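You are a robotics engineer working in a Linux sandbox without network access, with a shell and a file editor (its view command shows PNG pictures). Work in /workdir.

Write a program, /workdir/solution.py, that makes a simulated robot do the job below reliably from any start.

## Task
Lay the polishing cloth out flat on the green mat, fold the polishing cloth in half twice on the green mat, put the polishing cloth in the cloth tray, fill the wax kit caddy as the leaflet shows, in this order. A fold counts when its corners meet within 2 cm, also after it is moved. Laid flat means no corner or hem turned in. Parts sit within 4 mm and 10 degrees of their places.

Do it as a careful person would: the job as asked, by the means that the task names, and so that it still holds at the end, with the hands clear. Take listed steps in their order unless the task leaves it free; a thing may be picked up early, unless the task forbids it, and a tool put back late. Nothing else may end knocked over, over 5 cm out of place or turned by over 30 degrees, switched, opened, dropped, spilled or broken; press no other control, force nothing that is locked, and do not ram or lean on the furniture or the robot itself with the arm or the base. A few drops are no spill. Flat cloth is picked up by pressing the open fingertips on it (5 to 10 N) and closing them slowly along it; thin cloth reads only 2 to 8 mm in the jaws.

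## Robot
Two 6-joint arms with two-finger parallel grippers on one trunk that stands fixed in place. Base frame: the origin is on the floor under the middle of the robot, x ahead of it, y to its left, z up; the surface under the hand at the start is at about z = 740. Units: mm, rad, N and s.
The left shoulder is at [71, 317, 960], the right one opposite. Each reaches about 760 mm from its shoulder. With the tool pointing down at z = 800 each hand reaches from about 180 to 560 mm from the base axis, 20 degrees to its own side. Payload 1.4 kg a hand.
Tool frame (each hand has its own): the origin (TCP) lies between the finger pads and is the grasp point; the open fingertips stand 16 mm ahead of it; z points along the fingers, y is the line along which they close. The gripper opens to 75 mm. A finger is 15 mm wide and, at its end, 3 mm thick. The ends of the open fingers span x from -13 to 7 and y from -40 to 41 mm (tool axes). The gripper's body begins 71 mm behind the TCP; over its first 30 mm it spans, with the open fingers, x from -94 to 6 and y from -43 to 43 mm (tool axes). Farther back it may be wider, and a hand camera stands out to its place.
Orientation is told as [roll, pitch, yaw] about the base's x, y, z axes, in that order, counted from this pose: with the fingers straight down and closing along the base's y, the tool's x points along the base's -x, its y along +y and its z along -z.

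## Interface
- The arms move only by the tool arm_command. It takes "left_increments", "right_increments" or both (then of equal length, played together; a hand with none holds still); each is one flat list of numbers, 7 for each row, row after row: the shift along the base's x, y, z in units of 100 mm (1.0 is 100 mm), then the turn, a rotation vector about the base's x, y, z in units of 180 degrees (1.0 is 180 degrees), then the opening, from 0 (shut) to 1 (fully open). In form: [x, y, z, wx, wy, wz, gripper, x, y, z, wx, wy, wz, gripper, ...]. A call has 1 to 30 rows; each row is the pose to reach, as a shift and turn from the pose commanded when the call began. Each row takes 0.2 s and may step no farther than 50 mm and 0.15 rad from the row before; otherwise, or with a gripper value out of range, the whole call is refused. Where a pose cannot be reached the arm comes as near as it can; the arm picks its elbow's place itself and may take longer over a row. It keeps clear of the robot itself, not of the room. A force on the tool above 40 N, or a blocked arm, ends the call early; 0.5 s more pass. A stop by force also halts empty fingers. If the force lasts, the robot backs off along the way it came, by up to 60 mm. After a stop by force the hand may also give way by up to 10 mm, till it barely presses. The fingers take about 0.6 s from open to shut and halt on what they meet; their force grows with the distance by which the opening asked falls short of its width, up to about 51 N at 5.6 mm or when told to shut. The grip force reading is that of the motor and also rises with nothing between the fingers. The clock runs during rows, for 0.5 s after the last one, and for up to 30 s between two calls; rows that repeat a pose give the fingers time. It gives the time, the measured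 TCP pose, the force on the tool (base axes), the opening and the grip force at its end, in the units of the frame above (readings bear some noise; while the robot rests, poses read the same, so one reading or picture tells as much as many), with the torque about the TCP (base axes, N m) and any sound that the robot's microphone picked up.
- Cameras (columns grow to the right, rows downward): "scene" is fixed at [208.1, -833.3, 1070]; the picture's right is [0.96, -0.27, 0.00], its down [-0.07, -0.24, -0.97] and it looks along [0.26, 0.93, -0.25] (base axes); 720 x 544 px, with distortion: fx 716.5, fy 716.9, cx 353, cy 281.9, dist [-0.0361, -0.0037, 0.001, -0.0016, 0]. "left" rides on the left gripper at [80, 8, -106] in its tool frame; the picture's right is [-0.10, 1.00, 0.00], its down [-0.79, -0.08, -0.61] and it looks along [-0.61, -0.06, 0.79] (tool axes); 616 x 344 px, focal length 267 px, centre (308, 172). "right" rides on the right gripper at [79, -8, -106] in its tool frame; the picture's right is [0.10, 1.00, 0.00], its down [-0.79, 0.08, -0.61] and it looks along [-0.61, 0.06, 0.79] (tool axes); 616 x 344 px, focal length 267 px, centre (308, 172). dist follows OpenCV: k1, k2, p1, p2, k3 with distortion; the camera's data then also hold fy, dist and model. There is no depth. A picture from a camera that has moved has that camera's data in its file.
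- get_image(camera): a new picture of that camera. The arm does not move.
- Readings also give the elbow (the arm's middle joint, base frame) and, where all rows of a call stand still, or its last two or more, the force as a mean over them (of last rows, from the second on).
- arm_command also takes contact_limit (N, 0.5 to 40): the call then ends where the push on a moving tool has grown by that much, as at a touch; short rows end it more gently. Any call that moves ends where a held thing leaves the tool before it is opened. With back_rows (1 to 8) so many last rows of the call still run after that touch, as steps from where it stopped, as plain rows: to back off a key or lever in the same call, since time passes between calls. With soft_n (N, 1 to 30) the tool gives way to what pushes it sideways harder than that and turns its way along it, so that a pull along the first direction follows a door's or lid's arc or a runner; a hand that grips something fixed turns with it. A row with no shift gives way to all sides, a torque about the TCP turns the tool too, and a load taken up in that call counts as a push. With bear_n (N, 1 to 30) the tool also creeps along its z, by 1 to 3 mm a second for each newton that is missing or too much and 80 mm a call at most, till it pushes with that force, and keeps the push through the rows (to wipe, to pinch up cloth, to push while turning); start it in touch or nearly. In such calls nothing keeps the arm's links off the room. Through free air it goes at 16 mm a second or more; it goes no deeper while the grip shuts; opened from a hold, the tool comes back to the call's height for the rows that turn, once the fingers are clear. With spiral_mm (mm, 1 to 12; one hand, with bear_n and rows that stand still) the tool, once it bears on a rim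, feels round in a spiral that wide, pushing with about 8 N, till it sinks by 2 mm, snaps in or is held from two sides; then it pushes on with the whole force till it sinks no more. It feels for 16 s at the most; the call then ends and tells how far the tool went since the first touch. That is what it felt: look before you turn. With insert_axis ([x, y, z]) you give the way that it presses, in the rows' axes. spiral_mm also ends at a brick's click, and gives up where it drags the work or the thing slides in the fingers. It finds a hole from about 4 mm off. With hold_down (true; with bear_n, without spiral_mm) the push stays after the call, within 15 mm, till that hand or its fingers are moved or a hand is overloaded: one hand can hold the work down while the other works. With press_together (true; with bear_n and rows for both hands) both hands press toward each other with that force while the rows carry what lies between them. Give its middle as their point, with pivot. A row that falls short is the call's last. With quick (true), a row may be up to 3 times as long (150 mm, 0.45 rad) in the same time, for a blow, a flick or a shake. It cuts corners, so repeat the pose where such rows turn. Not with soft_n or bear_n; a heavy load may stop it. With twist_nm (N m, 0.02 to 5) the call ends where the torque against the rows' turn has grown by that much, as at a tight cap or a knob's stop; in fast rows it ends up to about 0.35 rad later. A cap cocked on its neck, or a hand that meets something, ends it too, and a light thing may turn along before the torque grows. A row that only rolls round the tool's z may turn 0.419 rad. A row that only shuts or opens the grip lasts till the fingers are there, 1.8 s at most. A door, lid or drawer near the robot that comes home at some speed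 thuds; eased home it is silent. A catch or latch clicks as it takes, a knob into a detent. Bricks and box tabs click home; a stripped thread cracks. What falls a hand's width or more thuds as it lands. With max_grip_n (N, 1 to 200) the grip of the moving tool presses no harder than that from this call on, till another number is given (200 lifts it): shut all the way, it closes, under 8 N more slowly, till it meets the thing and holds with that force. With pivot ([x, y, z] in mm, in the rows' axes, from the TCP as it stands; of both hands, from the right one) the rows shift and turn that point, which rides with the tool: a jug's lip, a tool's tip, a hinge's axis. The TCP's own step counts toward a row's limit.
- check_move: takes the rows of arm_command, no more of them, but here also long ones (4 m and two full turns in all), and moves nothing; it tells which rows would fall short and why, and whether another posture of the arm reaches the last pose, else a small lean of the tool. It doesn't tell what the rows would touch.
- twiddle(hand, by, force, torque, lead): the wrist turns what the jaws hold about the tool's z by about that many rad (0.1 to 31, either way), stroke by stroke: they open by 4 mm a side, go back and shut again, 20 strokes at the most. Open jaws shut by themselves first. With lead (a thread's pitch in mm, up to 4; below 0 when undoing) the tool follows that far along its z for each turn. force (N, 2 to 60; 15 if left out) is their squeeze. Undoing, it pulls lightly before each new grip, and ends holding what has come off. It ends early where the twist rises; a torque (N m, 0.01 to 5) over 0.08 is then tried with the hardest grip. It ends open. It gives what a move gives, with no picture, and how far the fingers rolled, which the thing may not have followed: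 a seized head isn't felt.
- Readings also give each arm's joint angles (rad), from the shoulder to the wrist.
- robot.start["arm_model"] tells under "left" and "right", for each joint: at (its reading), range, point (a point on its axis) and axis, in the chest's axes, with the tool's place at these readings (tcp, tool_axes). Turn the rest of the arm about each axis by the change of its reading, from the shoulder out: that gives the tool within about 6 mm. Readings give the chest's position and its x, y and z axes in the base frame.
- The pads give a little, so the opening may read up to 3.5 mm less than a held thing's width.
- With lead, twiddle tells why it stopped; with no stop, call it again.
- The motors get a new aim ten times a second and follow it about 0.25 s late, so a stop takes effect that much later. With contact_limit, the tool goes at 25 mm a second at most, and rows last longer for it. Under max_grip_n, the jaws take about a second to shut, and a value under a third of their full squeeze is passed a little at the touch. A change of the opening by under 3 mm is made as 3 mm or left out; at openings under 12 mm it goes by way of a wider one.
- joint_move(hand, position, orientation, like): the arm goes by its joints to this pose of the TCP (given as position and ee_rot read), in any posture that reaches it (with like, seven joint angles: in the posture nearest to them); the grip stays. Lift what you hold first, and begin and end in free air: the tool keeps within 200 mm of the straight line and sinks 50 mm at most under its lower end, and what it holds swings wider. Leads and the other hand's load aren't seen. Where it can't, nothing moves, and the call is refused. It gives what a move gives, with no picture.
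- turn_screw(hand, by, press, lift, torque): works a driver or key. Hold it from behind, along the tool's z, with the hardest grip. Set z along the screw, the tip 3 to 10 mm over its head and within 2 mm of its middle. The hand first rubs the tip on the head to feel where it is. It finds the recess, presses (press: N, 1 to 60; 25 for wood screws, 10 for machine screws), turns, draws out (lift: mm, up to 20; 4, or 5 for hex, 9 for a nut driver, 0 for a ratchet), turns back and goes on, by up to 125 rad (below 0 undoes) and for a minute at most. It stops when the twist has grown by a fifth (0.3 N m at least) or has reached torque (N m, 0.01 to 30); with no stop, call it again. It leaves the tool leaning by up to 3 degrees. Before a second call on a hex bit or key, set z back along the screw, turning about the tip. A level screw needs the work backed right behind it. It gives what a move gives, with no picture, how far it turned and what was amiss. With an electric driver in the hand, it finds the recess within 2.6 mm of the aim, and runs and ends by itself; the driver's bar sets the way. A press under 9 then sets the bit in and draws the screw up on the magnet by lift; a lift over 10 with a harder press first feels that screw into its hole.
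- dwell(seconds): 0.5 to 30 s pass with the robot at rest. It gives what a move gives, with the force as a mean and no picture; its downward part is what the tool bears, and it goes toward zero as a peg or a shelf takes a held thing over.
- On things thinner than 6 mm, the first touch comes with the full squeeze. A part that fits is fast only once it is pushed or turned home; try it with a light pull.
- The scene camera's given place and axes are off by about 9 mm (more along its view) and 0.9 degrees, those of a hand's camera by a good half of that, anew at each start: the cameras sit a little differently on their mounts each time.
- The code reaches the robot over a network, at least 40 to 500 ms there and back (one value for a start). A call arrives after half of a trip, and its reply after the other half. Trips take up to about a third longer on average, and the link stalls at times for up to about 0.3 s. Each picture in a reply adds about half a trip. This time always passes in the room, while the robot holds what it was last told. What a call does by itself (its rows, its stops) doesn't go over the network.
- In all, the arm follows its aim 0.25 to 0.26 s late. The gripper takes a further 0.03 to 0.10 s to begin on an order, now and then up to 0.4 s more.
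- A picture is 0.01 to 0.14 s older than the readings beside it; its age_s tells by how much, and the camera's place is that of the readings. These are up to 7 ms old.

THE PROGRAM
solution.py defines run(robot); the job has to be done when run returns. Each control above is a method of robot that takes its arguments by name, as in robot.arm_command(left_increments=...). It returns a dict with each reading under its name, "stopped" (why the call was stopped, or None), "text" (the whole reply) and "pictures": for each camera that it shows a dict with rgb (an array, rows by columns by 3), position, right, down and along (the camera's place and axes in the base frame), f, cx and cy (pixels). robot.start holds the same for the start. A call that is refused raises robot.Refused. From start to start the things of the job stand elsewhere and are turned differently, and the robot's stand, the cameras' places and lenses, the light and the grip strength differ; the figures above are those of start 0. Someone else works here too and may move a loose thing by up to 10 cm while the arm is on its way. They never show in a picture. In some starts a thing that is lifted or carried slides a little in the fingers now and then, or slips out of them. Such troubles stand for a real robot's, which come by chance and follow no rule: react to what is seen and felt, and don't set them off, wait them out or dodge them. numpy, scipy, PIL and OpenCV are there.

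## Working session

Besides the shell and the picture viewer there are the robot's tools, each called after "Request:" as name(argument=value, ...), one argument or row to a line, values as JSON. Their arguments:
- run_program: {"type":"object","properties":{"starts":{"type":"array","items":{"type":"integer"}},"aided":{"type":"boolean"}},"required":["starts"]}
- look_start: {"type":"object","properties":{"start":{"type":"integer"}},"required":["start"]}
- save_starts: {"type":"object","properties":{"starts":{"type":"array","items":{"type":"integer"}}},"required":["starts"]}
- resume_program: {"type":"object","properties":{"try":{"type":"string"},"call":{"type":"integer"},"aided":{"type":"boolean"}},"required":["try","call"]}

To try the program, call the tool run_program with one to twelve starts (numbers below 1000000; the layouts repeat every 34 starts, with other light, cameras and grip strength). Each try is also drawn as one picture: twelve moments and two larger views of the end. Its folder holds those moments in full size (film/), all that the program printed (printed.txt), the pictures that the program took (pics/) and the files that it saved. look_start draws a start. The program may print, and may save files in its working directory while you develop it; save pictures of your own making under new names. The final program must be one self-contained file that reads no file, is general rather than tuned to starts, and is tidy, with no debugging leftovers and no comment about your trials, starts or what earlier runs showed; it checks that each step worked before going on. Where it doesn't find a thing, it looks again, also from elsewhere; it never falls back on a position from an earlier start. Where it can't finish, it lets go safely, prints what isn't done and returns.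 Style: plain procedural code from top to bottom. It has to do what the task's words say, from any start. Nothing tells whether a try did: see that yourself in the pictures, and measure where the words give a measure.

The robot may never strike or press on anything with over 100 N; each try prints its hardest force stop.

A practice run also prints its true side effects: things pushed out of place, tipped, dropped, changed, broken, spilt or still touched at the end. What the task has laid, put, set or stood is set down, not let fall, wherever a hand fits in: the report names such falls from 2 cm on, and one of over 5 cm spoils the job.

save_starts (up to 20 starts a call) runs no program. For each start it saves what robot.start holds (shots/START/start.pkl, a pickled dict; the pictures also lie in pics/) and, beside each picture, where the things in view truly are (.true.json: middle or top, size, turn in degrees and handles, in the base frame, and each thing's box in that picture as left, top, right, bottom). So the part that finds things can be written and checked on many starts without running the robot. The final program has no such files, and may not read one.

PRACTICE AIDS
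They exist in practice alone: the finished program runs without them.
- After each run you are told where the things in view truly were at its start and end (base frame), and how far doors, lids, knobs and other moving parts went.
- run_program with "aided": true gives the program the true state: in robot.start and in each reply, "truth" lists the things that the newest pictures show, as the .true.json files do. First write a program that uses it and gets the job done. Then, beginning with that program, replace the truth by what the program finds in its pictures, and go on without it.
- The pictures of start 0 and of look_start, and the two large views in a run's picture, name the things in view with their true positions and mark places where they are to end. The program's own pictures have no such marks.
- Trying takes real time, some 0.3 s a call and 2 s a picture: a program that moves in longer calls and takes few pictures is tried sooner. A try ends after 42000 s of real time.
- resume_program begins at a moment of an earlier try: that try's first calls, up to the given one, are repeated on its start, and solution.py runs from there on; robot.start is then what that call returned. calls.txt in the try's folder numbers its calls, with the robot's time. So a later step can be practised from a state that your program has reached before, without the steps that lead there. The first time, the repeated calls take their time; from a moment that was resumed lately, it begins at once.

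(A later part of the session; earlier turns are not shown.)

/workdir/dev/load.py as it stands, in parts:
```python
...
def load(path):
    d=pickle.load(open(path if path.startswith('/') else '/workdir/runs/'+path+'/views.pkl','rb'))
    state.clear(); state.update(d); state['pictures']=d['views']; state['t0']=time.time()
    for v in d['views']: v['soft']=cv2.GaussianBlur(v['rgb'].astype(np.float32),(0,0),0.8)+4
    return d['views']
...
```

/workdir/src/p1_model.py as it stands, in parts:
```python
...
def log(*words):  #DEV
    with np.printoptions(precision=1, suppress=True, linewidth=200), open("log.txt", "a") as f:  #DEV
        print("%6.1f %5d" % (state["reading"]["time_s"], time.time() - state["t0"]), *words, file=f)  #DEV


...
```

```bash
cd /workdir; cat src/p6_fold.py src/x_dev.py dev/e16.py; sed -n 88,96p src/p2_motion.py; cat dev/mk.sh
```

```text
# ---------------------------------------------------------------- folding and stowing the cloth

def frame_of(outline, near=None):
    """The middle of a nearly oblong outline, and its axis that lies nearest to a way or to the mat's x."""
    corners = fit_rectangle(outline)
    sides = unit(np.roll(corners, -1, 0) - corners)
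    return corners.mean(0), sides[np.argmax(sides @ (mat_way(0) if near is None else near))]


def border(outline, point, way):
    """Where a ray from a point inside leaves the outline."""
    along, aside = (outline - point) @ way, np.abs((outline - point) @ across(way))
    return point + way * np.mean(along[np.argsort(aside + 1000 * (along < 0))[:10]])


def hover(hand, plan):
    travel(hand, motor_angles(hand, plan["place"] + 40 * UP, plan["axes"]), plan["opening"])


def edge_shift(hand, point, inward):
    """How far inward from a point the hand's own camera sees the cloth begin."""
    view, steps = look(hand), np.arange(-22, 22, 0.5)
    view["tag"] = "edge"  #DEV
    points = at_height(point + steps[:, None] * inward + np.arange(-24, 25, 6)[:, None, None] * across(inward), MAT_Z + 1)
    colours = sample(view["soft"], project(view, points))
    shift = np.median(steps[np.argmax(colours[..., 0] > 1.3 * colours[..., 1], 1)])
    log("EDGE", hand, shift)  #DEV
    return shift if shift > steps[0] else 0.0


def shifted(plan, shift):
    return dict(plan, place=plan["place"] + at_height(shift, 0))


def edge_options(hand, edge, inward, bite, rise, changes, later=()):
    """Grips that close across an edge, with the outer fingertip on the mat and the inner one higher by rise."""
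    lean = spun(rise / RIDGE_OPENING * at_height(-across(inward), 0))
    plans = pinch_options(hand, edge + (bite - RIDGE_OPENING / 2) * inward, bearing(inward), changes, later)
    plans = [dict(plan, axes=lean @ plan["axes"], place=plan["place"] + TIP_AHEAD * (plan["axes"] - lean @ plan["axes"])[:, 2] + (rise / 2 - 2) * UP)
             for plan in plans]
    plans = [dict(plan, q=motor_angles(hand, plan["place"], plan["axes"])) for plan in plans]
    return [plan for plan in plans if slack(plan["q"]) > 0.01 and slack(motor_angles(hand, plan["place"] + 45 * UP, plan["axes"])) > 0.01]


def crosswise_pair(hem, crease):
    """Pinches at both ends of a folded strip's short middle line; or None."""
    inward, changes, pairs = unit(crease - hem), leeway(22.5), []
    for hand in HANDS:
        if state["mode"] == "sweep":
            outer = [dict(plan, shift=at_height(RIDGE_OPENING / 2 * inward, 0)) for plan in edge_options(hand, hem, inward, 42, 6, leeway(7.5))]
        else:
            outer = [plan for plan in pinch_options(hand, hem + 7 * inward, bearing(inward) + np.pi / 2, leeway(7.5))
                     if plan["tilt"] > 6 * DEG and heading(plan["yaw"]) @ inward > 0]
        outer = [dict(plan, q=motor_angles(hand, plan["place"] + at_height(20 * inward, 0), plan["axes"]), cost=plan["cost"] + 2 * abs(plan["change"]))
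                 for plan in outer]
        points = crease - np.outer(6 + RIDGE_OPENING / 2 * np.abs(np.sin(changes)), inward)
        pair = best_pair({hand: [plan for plan in outer if slack(plan["q"]) > 0],
                          OTHER[hand]: pinch_options(OTHER[hand], points, bearing(inward) + np.pi / 2, changes)}, 200)
        if pair:
            pairs.append(dict(pair, outer=hand))
    return min(pairs, key=lambda pair: pair["cost"], default=None)


def forward(way):
    """A way or its opposite, whichever leads away from the robot."""
    return way * np.sign(way[0])


def strip_place():
    """The middle of the once folded cloth, and the way across it, at which both hands can best work on it."""
    best = (np.inf, None, None)
    for degrees, sign, x in itertools.product((52, 128, 40, 140, 64, 116, 26, 154), (-1, 1), (0, 20, -20, 40)):
        way = mat_way(sign * degrees * DEG)
        room = MAT_HALF + 3 - np.abs(way) * SHORT / 4 - np.abs(across(way)) * LONG / 2
        for y in np.linspace(-room[1], room[1], 1 + int(room[1] // 16)):
            middle, cost = from_local("mat", (x, y)), max(abs(x) - room[0], 0) / 30
            laying = {hand: pinch_options(hand, middle + (SHORT / 4 - 15) * way + side * (LONG / 2 - 16) * across(forward(way)), bearing(way), leeway(15))
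                      for hand, side in zip(HANDS, (1, -1)) if cost + 1 < best[0]}
            if not (laying and all(laying.values())):
                continue
            shifts = [within_reach({hand: at_height(plans[0]["point"] - behind * way, MAT_Z + height) for hand, plans in laying.items()},
                                   {hand: plans[0]["axes"] for hand, plans in laying.items()}, way, most)
                      for behind, height, most in ((235, 170, 60), (120, 90, 20), (65, 46, 20))]
            if None in shifts:
                continue
            cost += 0.4 * sum(plans[0]["cost"] for plans in laying.values()) + np.abs(shifts).sum() / 60
            pair = cost + 0.8 < best[0] and crosswise_pair(middle - SHORT / 4 * way, middle + SHORT / 4 * way)
            if pair and cost + pair["cost"] < best[0]:
                best = (cost + pair["cost"], middle, way)
    if best[1] is None:
        raise GiveUp("there is no place to fold the cloth")
    log("ACT strip", best[0])  #DEV
    return best[1:]


def topple(way):
    """Open the hands and stroke their ridges over, so that the crease lies flat."""
    hands = list(state["holding"])
    rows = {hand: motor_angles(hand, goal_pose(hand)[0] + at_height(np.outer([4, 8, 12, 22, 32], way), [0, 1, 2, 4, 7]), goal_pose(hand)[1]) for hand in hands}
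    if min(min(slack(q).min(), clearance(hand, q, 30.0, ("arm",)).min()) for hand, q in rows.items()) > 0:
        play(rows, {hand: np.array([8.0, 16, 24]) for hand in hands})


def fold_lengthwise(outline, place, way):
    """Pinch both ends of the long middle line, so that the halves hang side by side, and lay them down at a place."""
    middle, ahead = frame_of(outline)
    turning, options, ends = wrapped(bearing(forward(way)) - bearing(ahead)), {}, {}
    for hand, sign in zip(HANDS, (1, -1)):
        inside = middle + sign * (LONG / 2 - 28) * across(ahead)
        point = (border(outline, inside, ahead) + border(outline, inside, -ahead)) / 2
        point = border(outline, point, sign * across(ahead)) - sign * 16 * across(ahead)
        ends[hand] = place + (SHORT / 4 - 20) * way + sign * (LONG / 2 - 14) * across(forward(way))
        options[hand] = pinch_options(hand, point, bearing(ahead), leeway(15), [(ends[hand], turning)], state["fold opening"])
    pair = best_pair(options)
    if pair is None:
        return False
    axes = {hand: tool_turn(plan["yaw"] + turning) for hand, plan in pair["plans"].items()}
    log("ACT fold", pair["cost"], to_local("mat", place), bearing(way) / DEG)  #DEV
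    held = pinch(pair["plans"], within=2.2) and lift_and_lay(laying_stops(ends, axes, way, SHORT / 2 - 22, 115), axes)
    if held and state["topple"]:
        topple(way)
    let_go(opening=24.0)
    return held


def second_lay(plans, inward):
    """Where and which way the hands can best lay down the twice folded cloth: their last places and axes, and the way."""
    middle, ways = (plans["left"]["place"] + plans["right"]["place"]) / 2, []
    turned = wrapped(bearing(inward) - bearing(mat_way(0)))
    for kept, sense, x, y in itertools.product((0, 0.5, 1), (-1, 1), (-80, -40, 0, 40, 80), (130, 90, 50)):
        swing = turn(2, (kept - 1) * turned)
        way, end = sense * across(swing[:2, :2] @ inward), from_local("mat", (x, sense * y))
        corners = end + np.array([[20, 75], [20, -75], [-160, 75], [-160, -75]]) @ [way, across(way)]
        if np.any(np.abs(to_local("mat", corners)) > MAT_HALF):
            continue
        places = {hand: at_height(end, middle[2]) + swing @ (plan["place"] - middle) for hand, plan in plans.items()}
        axes, q = {hand: swing @ plan["axes"] for hand, plan in plans.items()}, {}
        cost = 0.4 * kept * abs(turned) + abs(x) / 400 + (130 - y) / 400 + 0.6 * (sense > 0)
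        for hand in HANDS:
            points = places[hand] + at_height(np.outer([0, -120, -230], way), [0, 85, 170])
            options, costs = tilted_postures(hand, points, leaning(hand, points, axes[hand]))
            q[hand], cost = options[np.arange(3), np.argmin(costs, 1)], cost + np.minimum(costs.min(1), (np.inf, np.inf, 6)) @ (1, 0.3, 0.3)
        cost += np.nan_to_num(np.maximum(22 - arms_gap("left", q["left"], q["right"]), 0)) @ (1, 0.5, 0.5) / 25
        ways.append((cost, {hand: place[:2] for hand, place in places.items()}, axes, way))
    best = min(ways, key=lambda option: option[0])
    log("ACT lay2", best[0], to_local("mat", sum(best[1].values()) / 2), bearing(best[3]) / DEG)  #DEV
    return best[1:]


def fold_crosswise(outline, way):
    """Pinch both ends of the strip's short middle line, hang it, and lay it down sideways."""
    middle, inward = frame_of(outline, way)
    middle = (border(outline, middle - 40 * inward, across(inward)) + border(outline, middle - 40 * inward, -across(inward))) / 2
    hem, crease = border(outline, middle, -inward), border(outline, middle, inward)
    pair = crosswise_pair(hem, crease)
    if pair is None:
        return False
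    plans, outer = pair["plans"], pair["outer"]
    log("ACT fold2", outer, pair["cost"], int(arms_gap("left", plans["left"]["q"], plans["right"]["q"])), [(hand[0], int(plan["change"] / DEG), int(plan["yaw"] / DEG), int(plan["tilt"] / DEG)) for hand, plan in plans.items()])  #DEV
    park(outer)
    held = pinch({OTHER[outer]: plans[OTHER[outer]]}, 4.0, 2.5)
    cloth_truth("crease")  #DEV
    if held:
        hover(outer, plans[outer])
        plan = plans[outer] = shifted(plans[outer], edge_shift(outer, hem, inward) * inward)
        if state["mode"] == "back":
            press({outer: plan}, BRUSH_PUSH, 2.5)
            slide_pressing({outer: state["back"] * inward}, BRUSH_PUSH)
            slide(outer, goal_pose(outer)[0] + 16 * UP, step=8.0)
            look(outer)["tag"] = "pushed"  #DEV
            cloth_truth("pushed")  #DEV
        held = pinch({outer: plan}, 8.0, 2.5, 22.0 if state["mode"] == "force" else PINCH_PUSH)
        cloth_truth("rim")  #DEV
    if held:
        ends, axes, way = second_lay({hand: dict(plan, place=goal_pose(hand)[0]) for hand, plan in plans.items()}, inward)
        state["fold way"] = way
        held = lift_and_lay(laying_stops(ends, axes, way, LONG / 2 - 22, 90, ((9, 28), (0, 8))), axes)
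    let_go(opening=24.0)
    return held


def stow(outline):
    """Take the folded cloth by its last crease and draw it over the rim into the tray, so that its layers stay taut."""
    centre, tray_axes, _ = state["fixtures"]["tray"]
    way, hand = -tray_axes[:2, 1], "right"
    middle, ahead = frame_of(outline, state["fold way"])
    end, edge = centre[:2] + 82 * way, border(outline, middle, ahead)
    turning = wrapped(bearing(way) - bearing(ahead))
    park(OTHER[hand])
    for bite, rise, push in ((32, 8, 0.0), (44, 9, PINCH_PUSH)):
        plans = edge_options(hand, edge, -ahead, bite, rise, leeway(15), [(end, turning)])
        if not plans:
            return False
        hover(hand, plans[0])
        plan = shifted(plans[0], -edge_shift(hand, edge, -ahead) * ahead)
        plan = dict(plan, shift=at_height(-RIDGE_OPENING / 2 * ahead, 0)) if push else dict(plan, place=plan["place"] + 1.5 * UP, shift=3 * UP)
        log("ACT stow", bite)  #DEV
        if pinch({hand: plan}, 15.0, 4.0, push):
            break
        let_go(opening=RIDGE_OPENING)
    else:
        return False
    cloth_truth("taken")  #DEV
    height, lift, axes = MAT_Z + TIP_AHEAD, state["stow lift"], {hand: tool_turn(plan["yaw"] + turning)}
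    carry({hand: [at_height(plan["point"] + 20 * ahead, height + lift), at_height(centre[:2] - 130 * way, height + lift)]}, 16, axes, ("tray",))
    cloth_truth("lifted")  #DEV
    look(hand)["tag"] = "lifted"  #DEV
    points = [at_height(end - 110 * way, height + min(lift, 140)), at_height(end - 20 * way, height + 60), at_height(end, height + 35), at_height(end - 12 * way, height + 10)]
    held = carry({hand: points}, 16, axes, ("tray",)) and holds()
    cloth_truth("held")  #DEV
    look(hand)["tag"] = "held"  #DEV
    let_go(opening=24.0, ignore=("tray",))
    return held
def dump(name="views"):
    keep = [{k: v for k, v in view.items() if k not in ("soft",)} for view in state["pictures"]]
    pickle.dump({"views": keep, **{k: v for k, v in state.items() if k not in ("robot", "pictures", "reading")}, "reading": {k: v for k, v in state["reading"].items() if k != "pictures"}}, open(name + ".pkl", "wb"))


def truth(name, cam="scene"):
    r = state["robot"].get_image(camera=cam)
    for t in r.get("truth", []):
        if t["name"] == name:
            return t


SHAPES = {"polish bottle": [(21, 115)], "glass rinse bottle": [(19, 110)], "tire gel bottle": [(17, 100)], "detailing brush": [(13, 129), (35, 30)],
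          "car wax tin": [(28, 46)], "buffing pad": [(23, 55)], "waxing pad": [(23, 55)]}


def layout():
    if "layout" in state:
        return state["layout"]
    things = {t["name"]: t for t in state["robot"].start["truth"]}
    return min(LAYOUTS, key=lambda s: sum(length(np.array(things[k]["centre"][:2]) - v) for k, v in LAYOUTS[s].items() if k in things))


def from_true(xy):
    return from_local("mat", np.asarray(xy, float)[..., :2] - LAYOUTS[layout()]["cloth tray"] - (0, 355))


def true_room():
    x, y, yaw = errors_of("mat")
    for name, shape in SHAPES.items():
        state["parts"][name] = {"xy": from_true(LAYOUTS[layout()][name]), "foot": 740.0, "shape": shape}
    state["fixtures"]["tray"] = (at_height(from_local("mat", (0, -355)), 754), turn(2, yaw), np.array([128, 113, 14.0]))
    state["fixtures"]["leaflet"] = (np.array([x + 228 + 65 + 40, y - 30, 872 - 20]), turn(1, 0.46), np.array([45, 260, 150.0]))


def cloth_truth(tag="", cams=("scene", "right", "left")):
    t = None
    for cam in cams:
        t = t or truth("polishing cloth", cam)
    if t is None:
        return None
    c = np.array(t["own_corners"])
    log("TRUTH", tag, np.c_[c[:, :2] - LAYOUTS[layout()]["cloth tray"] - (0, 355), c[:, 2] - 743].astype(int).tolist(), "open", t["lies_open"], "top", t["top_z"] - 743, "sides", length(c - np.roll(c, -1, 0)).round(), "diag", length(c[:2] - c[2:]).round())
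    state.setdefault("truths", []).append((len(state["pictures"]), tag, t))
    return t




STARTS = [0, 1, 2, 4, 6, 8, 9, 11, 13, 17, 22, 26]


def params(k):
    state.update({"finish": (((0, 30), (14, 21), (36, 4)), ((0, 26), (22, 16), (44, 4)))[k % 2], "fold opening": (42.0, 46.0, 50.0)[k % 3],
                  "topple": k % 4 != 3, "mode": "back sweep back force back sweep back sweep back force back back".split()[k], "back": (20, 16)[k // 6],
                  "stow lift": (70, 110, 195)[k // 2 % 3]})


def run(robot):
    wake(robot)
    try:
        calibrate()
        true_room()
        state["floor"] = 870
        params(STARTS.index(layout()))
        log("layout", layout(), "PARAMS", [state[key] for key in ("finish", "fold opening", "topple", "mode", "back", "stow lift")])
        for n in range(4):
            try:
                done = open_up(*survey_cloth())
            except GiveUp as e:
                log("TROUBLE", e)
                done = False
            let_go()
            log("CHAIN", done)
            if done or time.time() - state["t0"] > 1700:
                break
        outline, tips = survey_cloth()
        for act in "ppLp":
            if lies_flat(outline) or area_of(outline) < 0.7 * LONG * SHORT or time.time() - state["t0"] > 3900:
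                break
            way = roomier_way(outline)
            log("DEPTH", depth_of(outline), act, way)
            try:
                log("DONE", lay_again(outline, tips) if act == "L" else pull_taut(outline, way) or pull_taut(outline, -way))
            except GiveUp as e:
                log("TROUBLE", e)
            let_go()
            outline, tips = survey_cloth()
        log("FLAT" if lies_flat(outline) else "NOT FLAT")
        if area_of(outline) > 0.9 * LONG * SHORT:
            place, way = strip_place()
            log("DONE", fold_lengthwise(outline, place, way))
            outline, tips = survey_cloth()
            lies_flat(outline)
            if area_of(outline) > 0.62 * LONG * SHORT:
                return
            log("DONE", fold_crosswise(outline, way))
            outline, tips = survey_cloth()
            lies_flat(outline)
            if area_of(outline) > 0.38 * LONG * SHORT:
                return
            log("DONE", stow(outline))
            spot = at_height(from_local("mat", (0, -355)), MAT_Z)
            look_from("right", spot + 130 * np.array([[1, 1, 0], [1, -1, 0], [-1, 1, 0], [-1, -1, 0]]), spot + (-30, 0, 300), FULL_OPENING)["tag"] = "tray"
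            cloth_truth("end", ("right", "scene"))
    except Exception as e:
        import traceback
        log("GIVEUP", traceback.format_exc())
    finally:
        dump()
    """Poses on the line from one pose to another, without the first."""
    share = np.arange(1, count + 1)[:, None] / count
    return first[0] + share * (second[0] - first[0]), spun(share * turn_between(first[1], second[1])) @ first[1]


def line_rows(hand, start, position, axes, step):
    first = true_pose(hand, start)
    count = max(length(position - first[0]) / step, length(turn_between(first[1], axes)) / min(0.12, step / 120))
    return motor_angles(hand, *straight(first, (position, axes), int(np.ceil(count + 1e-6))))
#!/bin/bash
cd /workdir; python3 dev/build.py solution.py src/p[1-8]*.py src/x_layouts.py src/x_dev.py "$@"; python3 -m py_compile solution.py
```

```bash
cd /workdir; for s in 0 11 26 13; do echo "== $s"; grep -v BEYOND runs/020_start$s/log.txt | awk '/ACT strip/{f=1} f' | grep -E "TRUTH|PINCHED|ACT|EDGE|DONE|CORNERS" | cut -c1-230; done; python3 - <<'E'
import glob,re,numpy as np
L=[];S=[]
for f in glob.glob('runs/0[12]*_start*/log.txt'):
    for l in open(f):
        if 'TRUTH survey' in l:
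            m=re.search(r'open (\w+) top ([\d.\-]+) sides \[([^\]]*)\] diag \[([^\]]*)\]',l)
            if m:
                s=np.array(m.group(3).split(),float); d=np.array(m.group(4).split(),float)
                if m.group(1)=='True' or (s.sum()>1230): print(f[5:-8],m.group(1),m.group(2)[:4],s,d)
E
```

```text
== 0
 441.2  2770 ACT strip 1.6152712994019565
 441.2  2770 ACT fold 0.4987588308073675 [ -0.  -42.5] -128.37943141066927
 481.0  2945 PINCHED [('left', 2.4, 0, -90, 0), ('right', 2.6, 0, -90, 0)]
 485.8  2986 TRUTH hanging [[-80, 213, 25], [204, -1, 41], [216, 11, 56], [-69, 221, 27]] open 0.12 top 182.0 sides [356.  23. 355.  14.] diag [360. 352.]
 489.9  3026 TRUTH held [[-99, 129, 1], [187, -87, 2], [186, -90, 3], [-93, 129, 6]] open 0.49 top 22.0 sides [358.   3. 355.   8.] diag [359. 354.]
 495.3  3066 DONE True
 505.0  3089 TRUTH survey [[-99, 129, 1], [187, -86, 3], [186, -90, 4], [-96, 128, 6]] open 0.52 top 9.0 sides [358.   4. 356.   6.] diag [359. 355.]
 505.0  3089 CORNERS [[-99, 128], [-186, 13], [99, -203], [186, -88]] sides [145. 358. 144. 358.] [386. 386.] area 0.496
 505.0  3090 ACT fold2 left 1.2305714843175168 23 [('l', 0, -127, 32), ('r', 0, 52, 36)]
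 529.4  3216 PINCHED [('right', 6.8, 0, 52, 36)]
 529.4  3223 TRUTH crease [[-103, 124, 1], [175, -97, 9], [168, -94, 7], [-93, 115, 4]] open 0.49 top 22.0 sides [355.   8. 334.  14.] diag [348. 342.]
 536.0  3262 EDGE left -1.0
 547.9  3361 TRUTH pushed [[-101, 123, 1], [175, -96, 9], [168, -93, 7], [-91, 114, 4]] open 0.47 top 27.0 sides [352.   8. 332.  14.] diag [345. 339.]
 565.0  3467 PINCHED [('left', 0.0, 0, -127, 32)]
 565.0  3472 TRUTH rim [[-100, 122, 1], [175, -96, 9], [167, -93, 7], [-90, 113, 5]] open 0.48 top 28.0 sides [351.   9. 329.  14.] diag [343. 338.]
 570.0  3495 DONE False
 579.4  3522 TRUTH survey [[-100, 122, 1], [175, -96, 9], [168, -93, 6], [-90, 114, 5]] open 0.48 top 27.0 sides [351.   8. 331.  13.] diag [344. 338.]
 579.4  3522 CORNERS [[-100, 121], [-178, -1], [66, -191], [176, -96]] sides [145. 309. 146. 351.] [353. 367.] area 0.448
== 11
 315.8  1826 ACT strip 0.7031823093573792
 315.8  1826 ACT fold 0.38055755991566187 [  0.  -25.9] -141.01294862439713
 343.0  1941 PINCHED [('left', 2.3, 0, -85, 0), ('right', 2.3, 0, 94, 0)]
 346.4  1967 TRUTH hanging [[-37, 221, 29], [197, -49, 34], [220, -28, 43], [-25, 226, 30]] open 0.13 top 180.0 sides [357.  32. 353.  13.] diag [358. 353.]
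 350.1  2004 TRUTH held [[-71, 160, 1], [170, -105, 1], [172, -108, 6], [-63, 158, 2]] open 0.5 top 25.0 sides [358.   6. 355.   8.] diag [362. 351.]
 359.8  2089 DONE True
 371.3  2116 TRUTH survey [[-70, 160, 1], [169, -107, 1], [171, -108, 6], [-63, 158, 2]] open 0.52 top 17.0 sides [358.   5. 354.   7.] diag [360. 352.]
 371.3  2116 CORNERS [[-174, 71], [59, -206], [174, -109], [-70, 159]] sides [362. 150. 363. 137.] [392. 387.] area 0.507
 371.3  2116 ACT fold2 left 0.5778868868228313 30 [('l', 0, -50, 0), ('r', 0, 39, 40)]
 396.8  2353 PINCHED [('right', 1.7, 0, 39, 40)]
 396.8  2358 TRUTH crease [[-72, 158, 1], [166, -110, 1], [165, -111, 7], [-66, 151, 3]] open 0.51 top 17.0 sides [358.   6. 349.   9.] diag [359. 349.]
 401.8  2383 EDGE left 3.0
 428.4  2568 PINCHED [('left', 2.6, 0, -50, 0)]
 428.4  2573 TRUTH rim [[-56, 150, 1], [163, -100, 1], [162, -98, 6], [-27, 138, 1]] open 0.47 top 27.0 sides [332.   5. 302.  31.] diag [330. 305.]
 428.4  2574 ACT lay2 1.1955131211907675 [-40. -50.] -160.7256982303762
 440.5  2652 TRUTH hanging [[107, 80, 28], [189, 112, 45], [206, 133, 62], [108, 116, 68]] open 0.14 top 209.0 sides [ 90.  32. 100.  54.] diag [117.  84.]
 445.1  2690 TRUTH held [[69, 70, 1], [88, 76, 1], [80, 90, 3], [-7, 80, 3]] open 0.27 top 34.0 sides [20. 16. 88. 77.] diag [23. 95.]
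 452.4  2754 DONE True
 462.6  2781 TRUTH survey [[69, 70, 1], [88, 76, 1], [78, 90, 2], [-7, 80, 3]] open 0.28 top 37.0 sides [20. 17. 86. 77.] diag [22. 95.]
 462.6  2781 CORNERS [[-98, -2], [-24, -103], [144, -50], [78, 90]] sides [126. 177. 155. 199.] [248. 218.] area 0.281
 471.0  2800 EDGE right 2.5
 471.0  2800 ACT stow 32
 483.2  2882 PINCHED [('right', 2.3, 0, -65, 0)]
 483.2  2888 TRUTH taken [[67, 69, 1], [80, 71, 1], [55, 87, 3], [-7, 80, 3]] open 0.26 top 42.0 sides [13. 30. 62. 75.] diag [22. 87.]
 488.5  2934 TRUTH lifted [[-21, -57, 1], [-16, -47, 1], [-70, -86, 6], [-76, -110, 1]] open 0.24 top 87.0 sides [11. 67. 25. 76.] diag [57. 87.]
 493.8  2983 TRUTH held [[-16, -246, 2], [-10, -246, 16], [-68, -270, 7], [-75, -294, 2]] open 0.27 top 45.0 sides [15. 63. 25. 76.] diag [57. 82.]
 498.7  3017 DONE True
 502.9  3029 TRUTH end [[-16, -246, 2], [-10, -246, 16], [-67, -270, 7], [-74, -294, 2]] open 0.29 top 36.0 sides [15. 62. 25. 75.] diag [57. 81.]
== 26
 345.7  1947 ACT strip 1.443600417230564
 345.7  1947 ACT fold 0.5243840593601876 [0. 0.] -127.87183655421327
 397.1  2146 PINCHED [('left', 2.7, 0, -87, -12), ('right', 2.7, 0, -87, 0)]
 401.5  2187 TRUTH hanging [[215, 9, 46], [-66, 224, 30], [-80, 208, 32], [195, -4, 43]] open 0.12 top 177.0 sides [354.  21. 347.  24.] diag [356. 347.]
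 405.2  2343 TRUTH held [[191, -52, 1], [-86, 170, 5], [-90, 170, 1], [189, -49, 0]] open 0.49 top 21.0 sides [355.   6. 355.   4.] diag [358. 352.]
 413.1  2398 DONE True
 425.4  2424 TRUTH survey [[191, -52, 1], [-86, 170, 5], [-90, 170, 1], [189, -49, 0]] open 0.52 top 11.0 sides [355.   6. 355.   4.] diag [358. 352.]
 425.4  2424 CORNERS [[-87, 170], [-175, 53], [98, -159], [187, -53]] sides [146. 346. 139. 353.] [377. 378.] area 0.484
 425.4  2424 ACT fold2 left 1.5746162210165295 26 [('l', 7, -120, 32), ('r', 0, 51, 40)]
 471.6  2727 PINCHED [('right', 5.7, 0, 51, 40)]
 471.6  2736 TRUTH crease [[176, -57, 3], [-85, 159, 5], [-93, 166, 1], [180, -58, 1]] open 0.48 top 19.0 sides [339.  11. 353.   5.] diag [349. 343.]
 478.9  2805 EDGE left 0.5
 497.1  2988 TRUTH pushed [[176, -57, 3], [-85, 157, 5], [-93, 164, 1], [180, -58, 1]] open 0.48 top 22.0 sides [338.  11. 352.   5.] diag [348. 341.]
 520.2  3163 PINCHED [('left', 2.4, 7, -120, 32)]
 520.2  3171 TRUTH rim [[173, -42, 2], [-67, 155, 4], [-93, 164, 1], [178, -55, 1]] open 0.48 top 32.0 sides [311.  28. 348.  14.] diag [336. 323.]
 520.2  3173 ACT lay2 1.14786728166559 [-0. 90.] 25.997868043835453
 531.0  3263 TRUTH hanging [[-237, 51, 37], [-243, 37, 36], [-221, -62, -25], [-128, -65, 1]] open 0.12 top 209.0 sides [ 15. 118.  97. 163.] diag [130. 158.]
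 540.9  3329 TRUTH held [[-160, 93, 3], [-163, 88, 5], [-182, -14, 1], [-102, -108, 13]] open 0.31 top 46.0 sides [  6. 104. 124. 209.] diag [109. 205.]
 553.1  3406 DONE True
 564.1  3435 TRUTH survey [[-160, 93, 4], [-164, 87, 6], [-186, -14, 0], [-101, -110, 11]] open 0.32 top 41.0 sides [  7. 104. 129. 212.] diag [110. 207.]
 564.1  3435 CORNERS [[-184, -12], [-101, -112], [38, 27], [-4, 159]] sides [130. 196. 138. 249.] [225. 288.] area 0.312
 564.1  3435 DONE False
 568.9  3448 TRUTH end [[-160, 93, 4], [-164, 87, 6], [-186, -14, 0], [-101, -110, 11]] open 0.32 top 41.0 sides [  7. 104. 129. 212.] diag [110. 207.]
== 13
 503.5  3118 ACT strip 1.5789401589196022
 503.5  3118 ACT fold 0.4813752288579561 [0. 0.] -52.159628851250275
 548.0  3303 PINCHED [('left', 2.4, 0, 88, 8), ('right', 2.9, 0, 88, 0)]
 553.0  3344 TRUTH hanging [[-220, -44, 46], [65, 151, 37], [57, 198, 37], [-193, -33, 18]] open 0.12 top 179.0 sides [345.  48. 341.  40.] diag [368. 317.]
 557.7  3386 TRUTH held [[-177, -71, 1], [93, 128, 1], [107, 170, 1], [-182, -25, -2]] open 0.53 top 32.0 sides [335.  44. 349.  46.] diag [372. 315.]
 573.5  3530 DONE True
 585.7  3564 TRUTH survey [[-177, -71, 1], [93, 128, 1], [107, 170, 1], [-182, -25, -2]] open 0.55 top 19.0 sides [335.  44. 349.  46.] diag [372. 315.]
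 585.7  3564 CORNERS [[-181, -26], [-102, -167], [189, 52], [106, 170]] sides [161. 363. 144. 347.] [378. 395.] area 0.530
 585.7  3564 ACT fold2 left 1.1390730603420531 30 [('l', 0, -54, 36), ('r', 0, -54, -28)]
 616.6  3719 PINCHED [('right', 7.3, 0, -54, -28)]
 616.6  3723 TRUTH crease [[-166, -77, 1], [94, 125, 1], [109, 164, 1], [-178, -31, 1]] open 0.5 top 31.0 sides [329.  42. 347.  48.] diag [366. 314.]
 621.5  3751 EDGE left 3.0
 637.3  3853 TRUTH pushed [[-166, -77, 1], [94, 125, 1], [109, 164, 1], [-177, -31, 1]] open 0.49 top 33.0 sides [329.  42. 346.  47.] diag [366. 313.]
 653.7  3941 PINCHED [('left', 0.0, 0, -54, 36)]
 653.7  3946 TRUTH rim [[-166, -77, 1], [94, 125, 1], [109, 164, 1], [-177, -31, 1]] open 0.49 top 33.0 sides [329.  42. 346.  47.] diag [366. 313.]
 659.5  3965 DONE False
 674.8  4003 TRUTH survey [[-166, -77, 1], [94, 125, 1], [109, 164, 1], [-177, -31, 1]] open 0.5 top 21.0 sides [329.  42. 346.  47.] diag [366. 313.]
 674.8  4003 CORNERS [[-175, -31], [-73, -167], [175, 30], [109, 162]] sides [169. 317. 147. 344.] [356. 376.] area 0.483
```

```bash
cd /workdir; cat dev/v10.py dev/v11.py; grep -v BEYOND runs/020_start0/log.txt | awk '/ACT fold2/{f=1} f' | grep -E "picture|PINCHED|EDGE|TRUTH" | cut -c1-100 | head -30; python3 - <<'E'
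import pickle
d=pickle.load(open('runs/020_start0/views.pkl','rb'))
print(d['truths'][-1])
print([(v['number'],v.get('tag'),v['hand']) for v in d['views'][-22:]])
E
```

```text
# python3 v10.py RUN start:lo-hi[,..] cols scale : tagged fingertip crops in a range of picture numbers
from load import *
run=sys.argv[1]; ims=[]
for spec in sys.argv[2].split(','):
    s,r=spec.split(':'); lo,hi=map(int,r.split('-'))
    V=load(f'{run}_start{s}')
    for hand in HANDS:
        for v in V:
            if lo<=v['number']<=hi and v.get('tag') and v['hand']==hand:
                ims.append(label(v['rgb'][20:290,148:468].copy(),f"{s}/{v['number']} {hand[0]} {v['tag']}"))
show(ims,int(sys.argv[3]),'m',float(sys.argv[4]))
# python3 v11.py RUN start n1,n2,.. cols scale [x0 x1 y0 y1]: whole pictures
from load import *
V=load(f'{sys.argv[1]}_start{sys.argv[2]}'); c=list(map(int,sys.argv[6:10])) if len(sys.argv)>6 else [0,616,0,344]
show([label(V[int(n)-1]['rgb'][c[2]:c[3],c[0]:c[1]].copy(),f"{n} {V[int(n)-1].get('tag','')}") for n in sys.argv[3].split(',')],int(sys.argv[4]),'m',float(sys.argv[5]))
 522.3  3151   picture 83 right
 529.4  3216   picture 84 right
 529.4  3216 PINCHED [('right', 6.8, 0, 52, 36)]
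 529.4  3223 TRUTH crease [[-103, 124, 1], [175, -97, 9], [168, -94, 7], [-93, 115, 4]] open 0.49 to
 536.0  3262   picture 85 left
 536.0  3262 EDGE left -1.0
 540.9  3298   picture 86 left
 544.0  3326   picture 87 left
 547.9  3356   picture 88 left
 547.9  3361 TRUTH pushed [[-101, 123, 1], [175, -96, 9], [168, -93, 7], [-91, 114, 4]] open 0.47 to
 557.9  3414   picture 89 left
 565.0  3467   picture 90 left
 565.0  3467 PINCHED [('left', 0.0, 0, -127, 32)]
 565.0  3472 TRUTH rim [[-100, 122, 1], [175, -96, 9], [167, -93, 7], [-90, 113, 5]] open 0.48 top 2
 567.7  3487   picture 91 left
 567.7  3489   picture 92 right
 577.3  3513   picture 93 left
 579.4  3519   picture 94 left
 579.4  3522 TRUTH survey [[-100, 122, 1], [175, -96, 9], [168, -93, 6], [-90, 114, 5]] open 0.48 to
(94, 'survey', {'name': 'polishing cloth', 'centre': [438.0, 63.0, 747.0], 'corners': [[262.0, 97.0, 752.0], [504.0, -93.0, 744.0], [615.0, 4.0, 752.0], [340.0, 222.0, 744.0]], 'top_z': 770.0, 'own_corners': [[340.0, 222.0, 744.0], [615.0, 4.0, 752.0], [608.0, 7.0, 749.0], [350.0, 214.0, 748.0]], 'lies_open': 0.48})
[(73, 'pinch', 'left'), (74, 'pinch', 'right'), (75, 'lifted', 'left'), (76, 'lifted', 'right'), (77, 'held', 'left'), (78, 'held', 'right'), (79, 'opened', 'left'), (80, 'opened', 'right'), (81, None, 'left'), (82, None, 'left'), (83, 'pinch', 'right'), (84, 'lifted', 'right'), (85, 'edge', 'left'), (86, 'pinch', 'left'), (87, 'slid', 'left'), (88, 'pushed', 'left'), (89, 'pinch', 'left'), (90, 'lifted', 'left'), (91, 'opened', 'left'), (92, 'opened', 'right'), (93, None, 'left'), (94, None, 'left')]
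```

```bash
cd /workdir/dev; python3 v11.py 020 0 81,83,84,85,86,88,89,93 2 1.3
```

```text
(no output)
```

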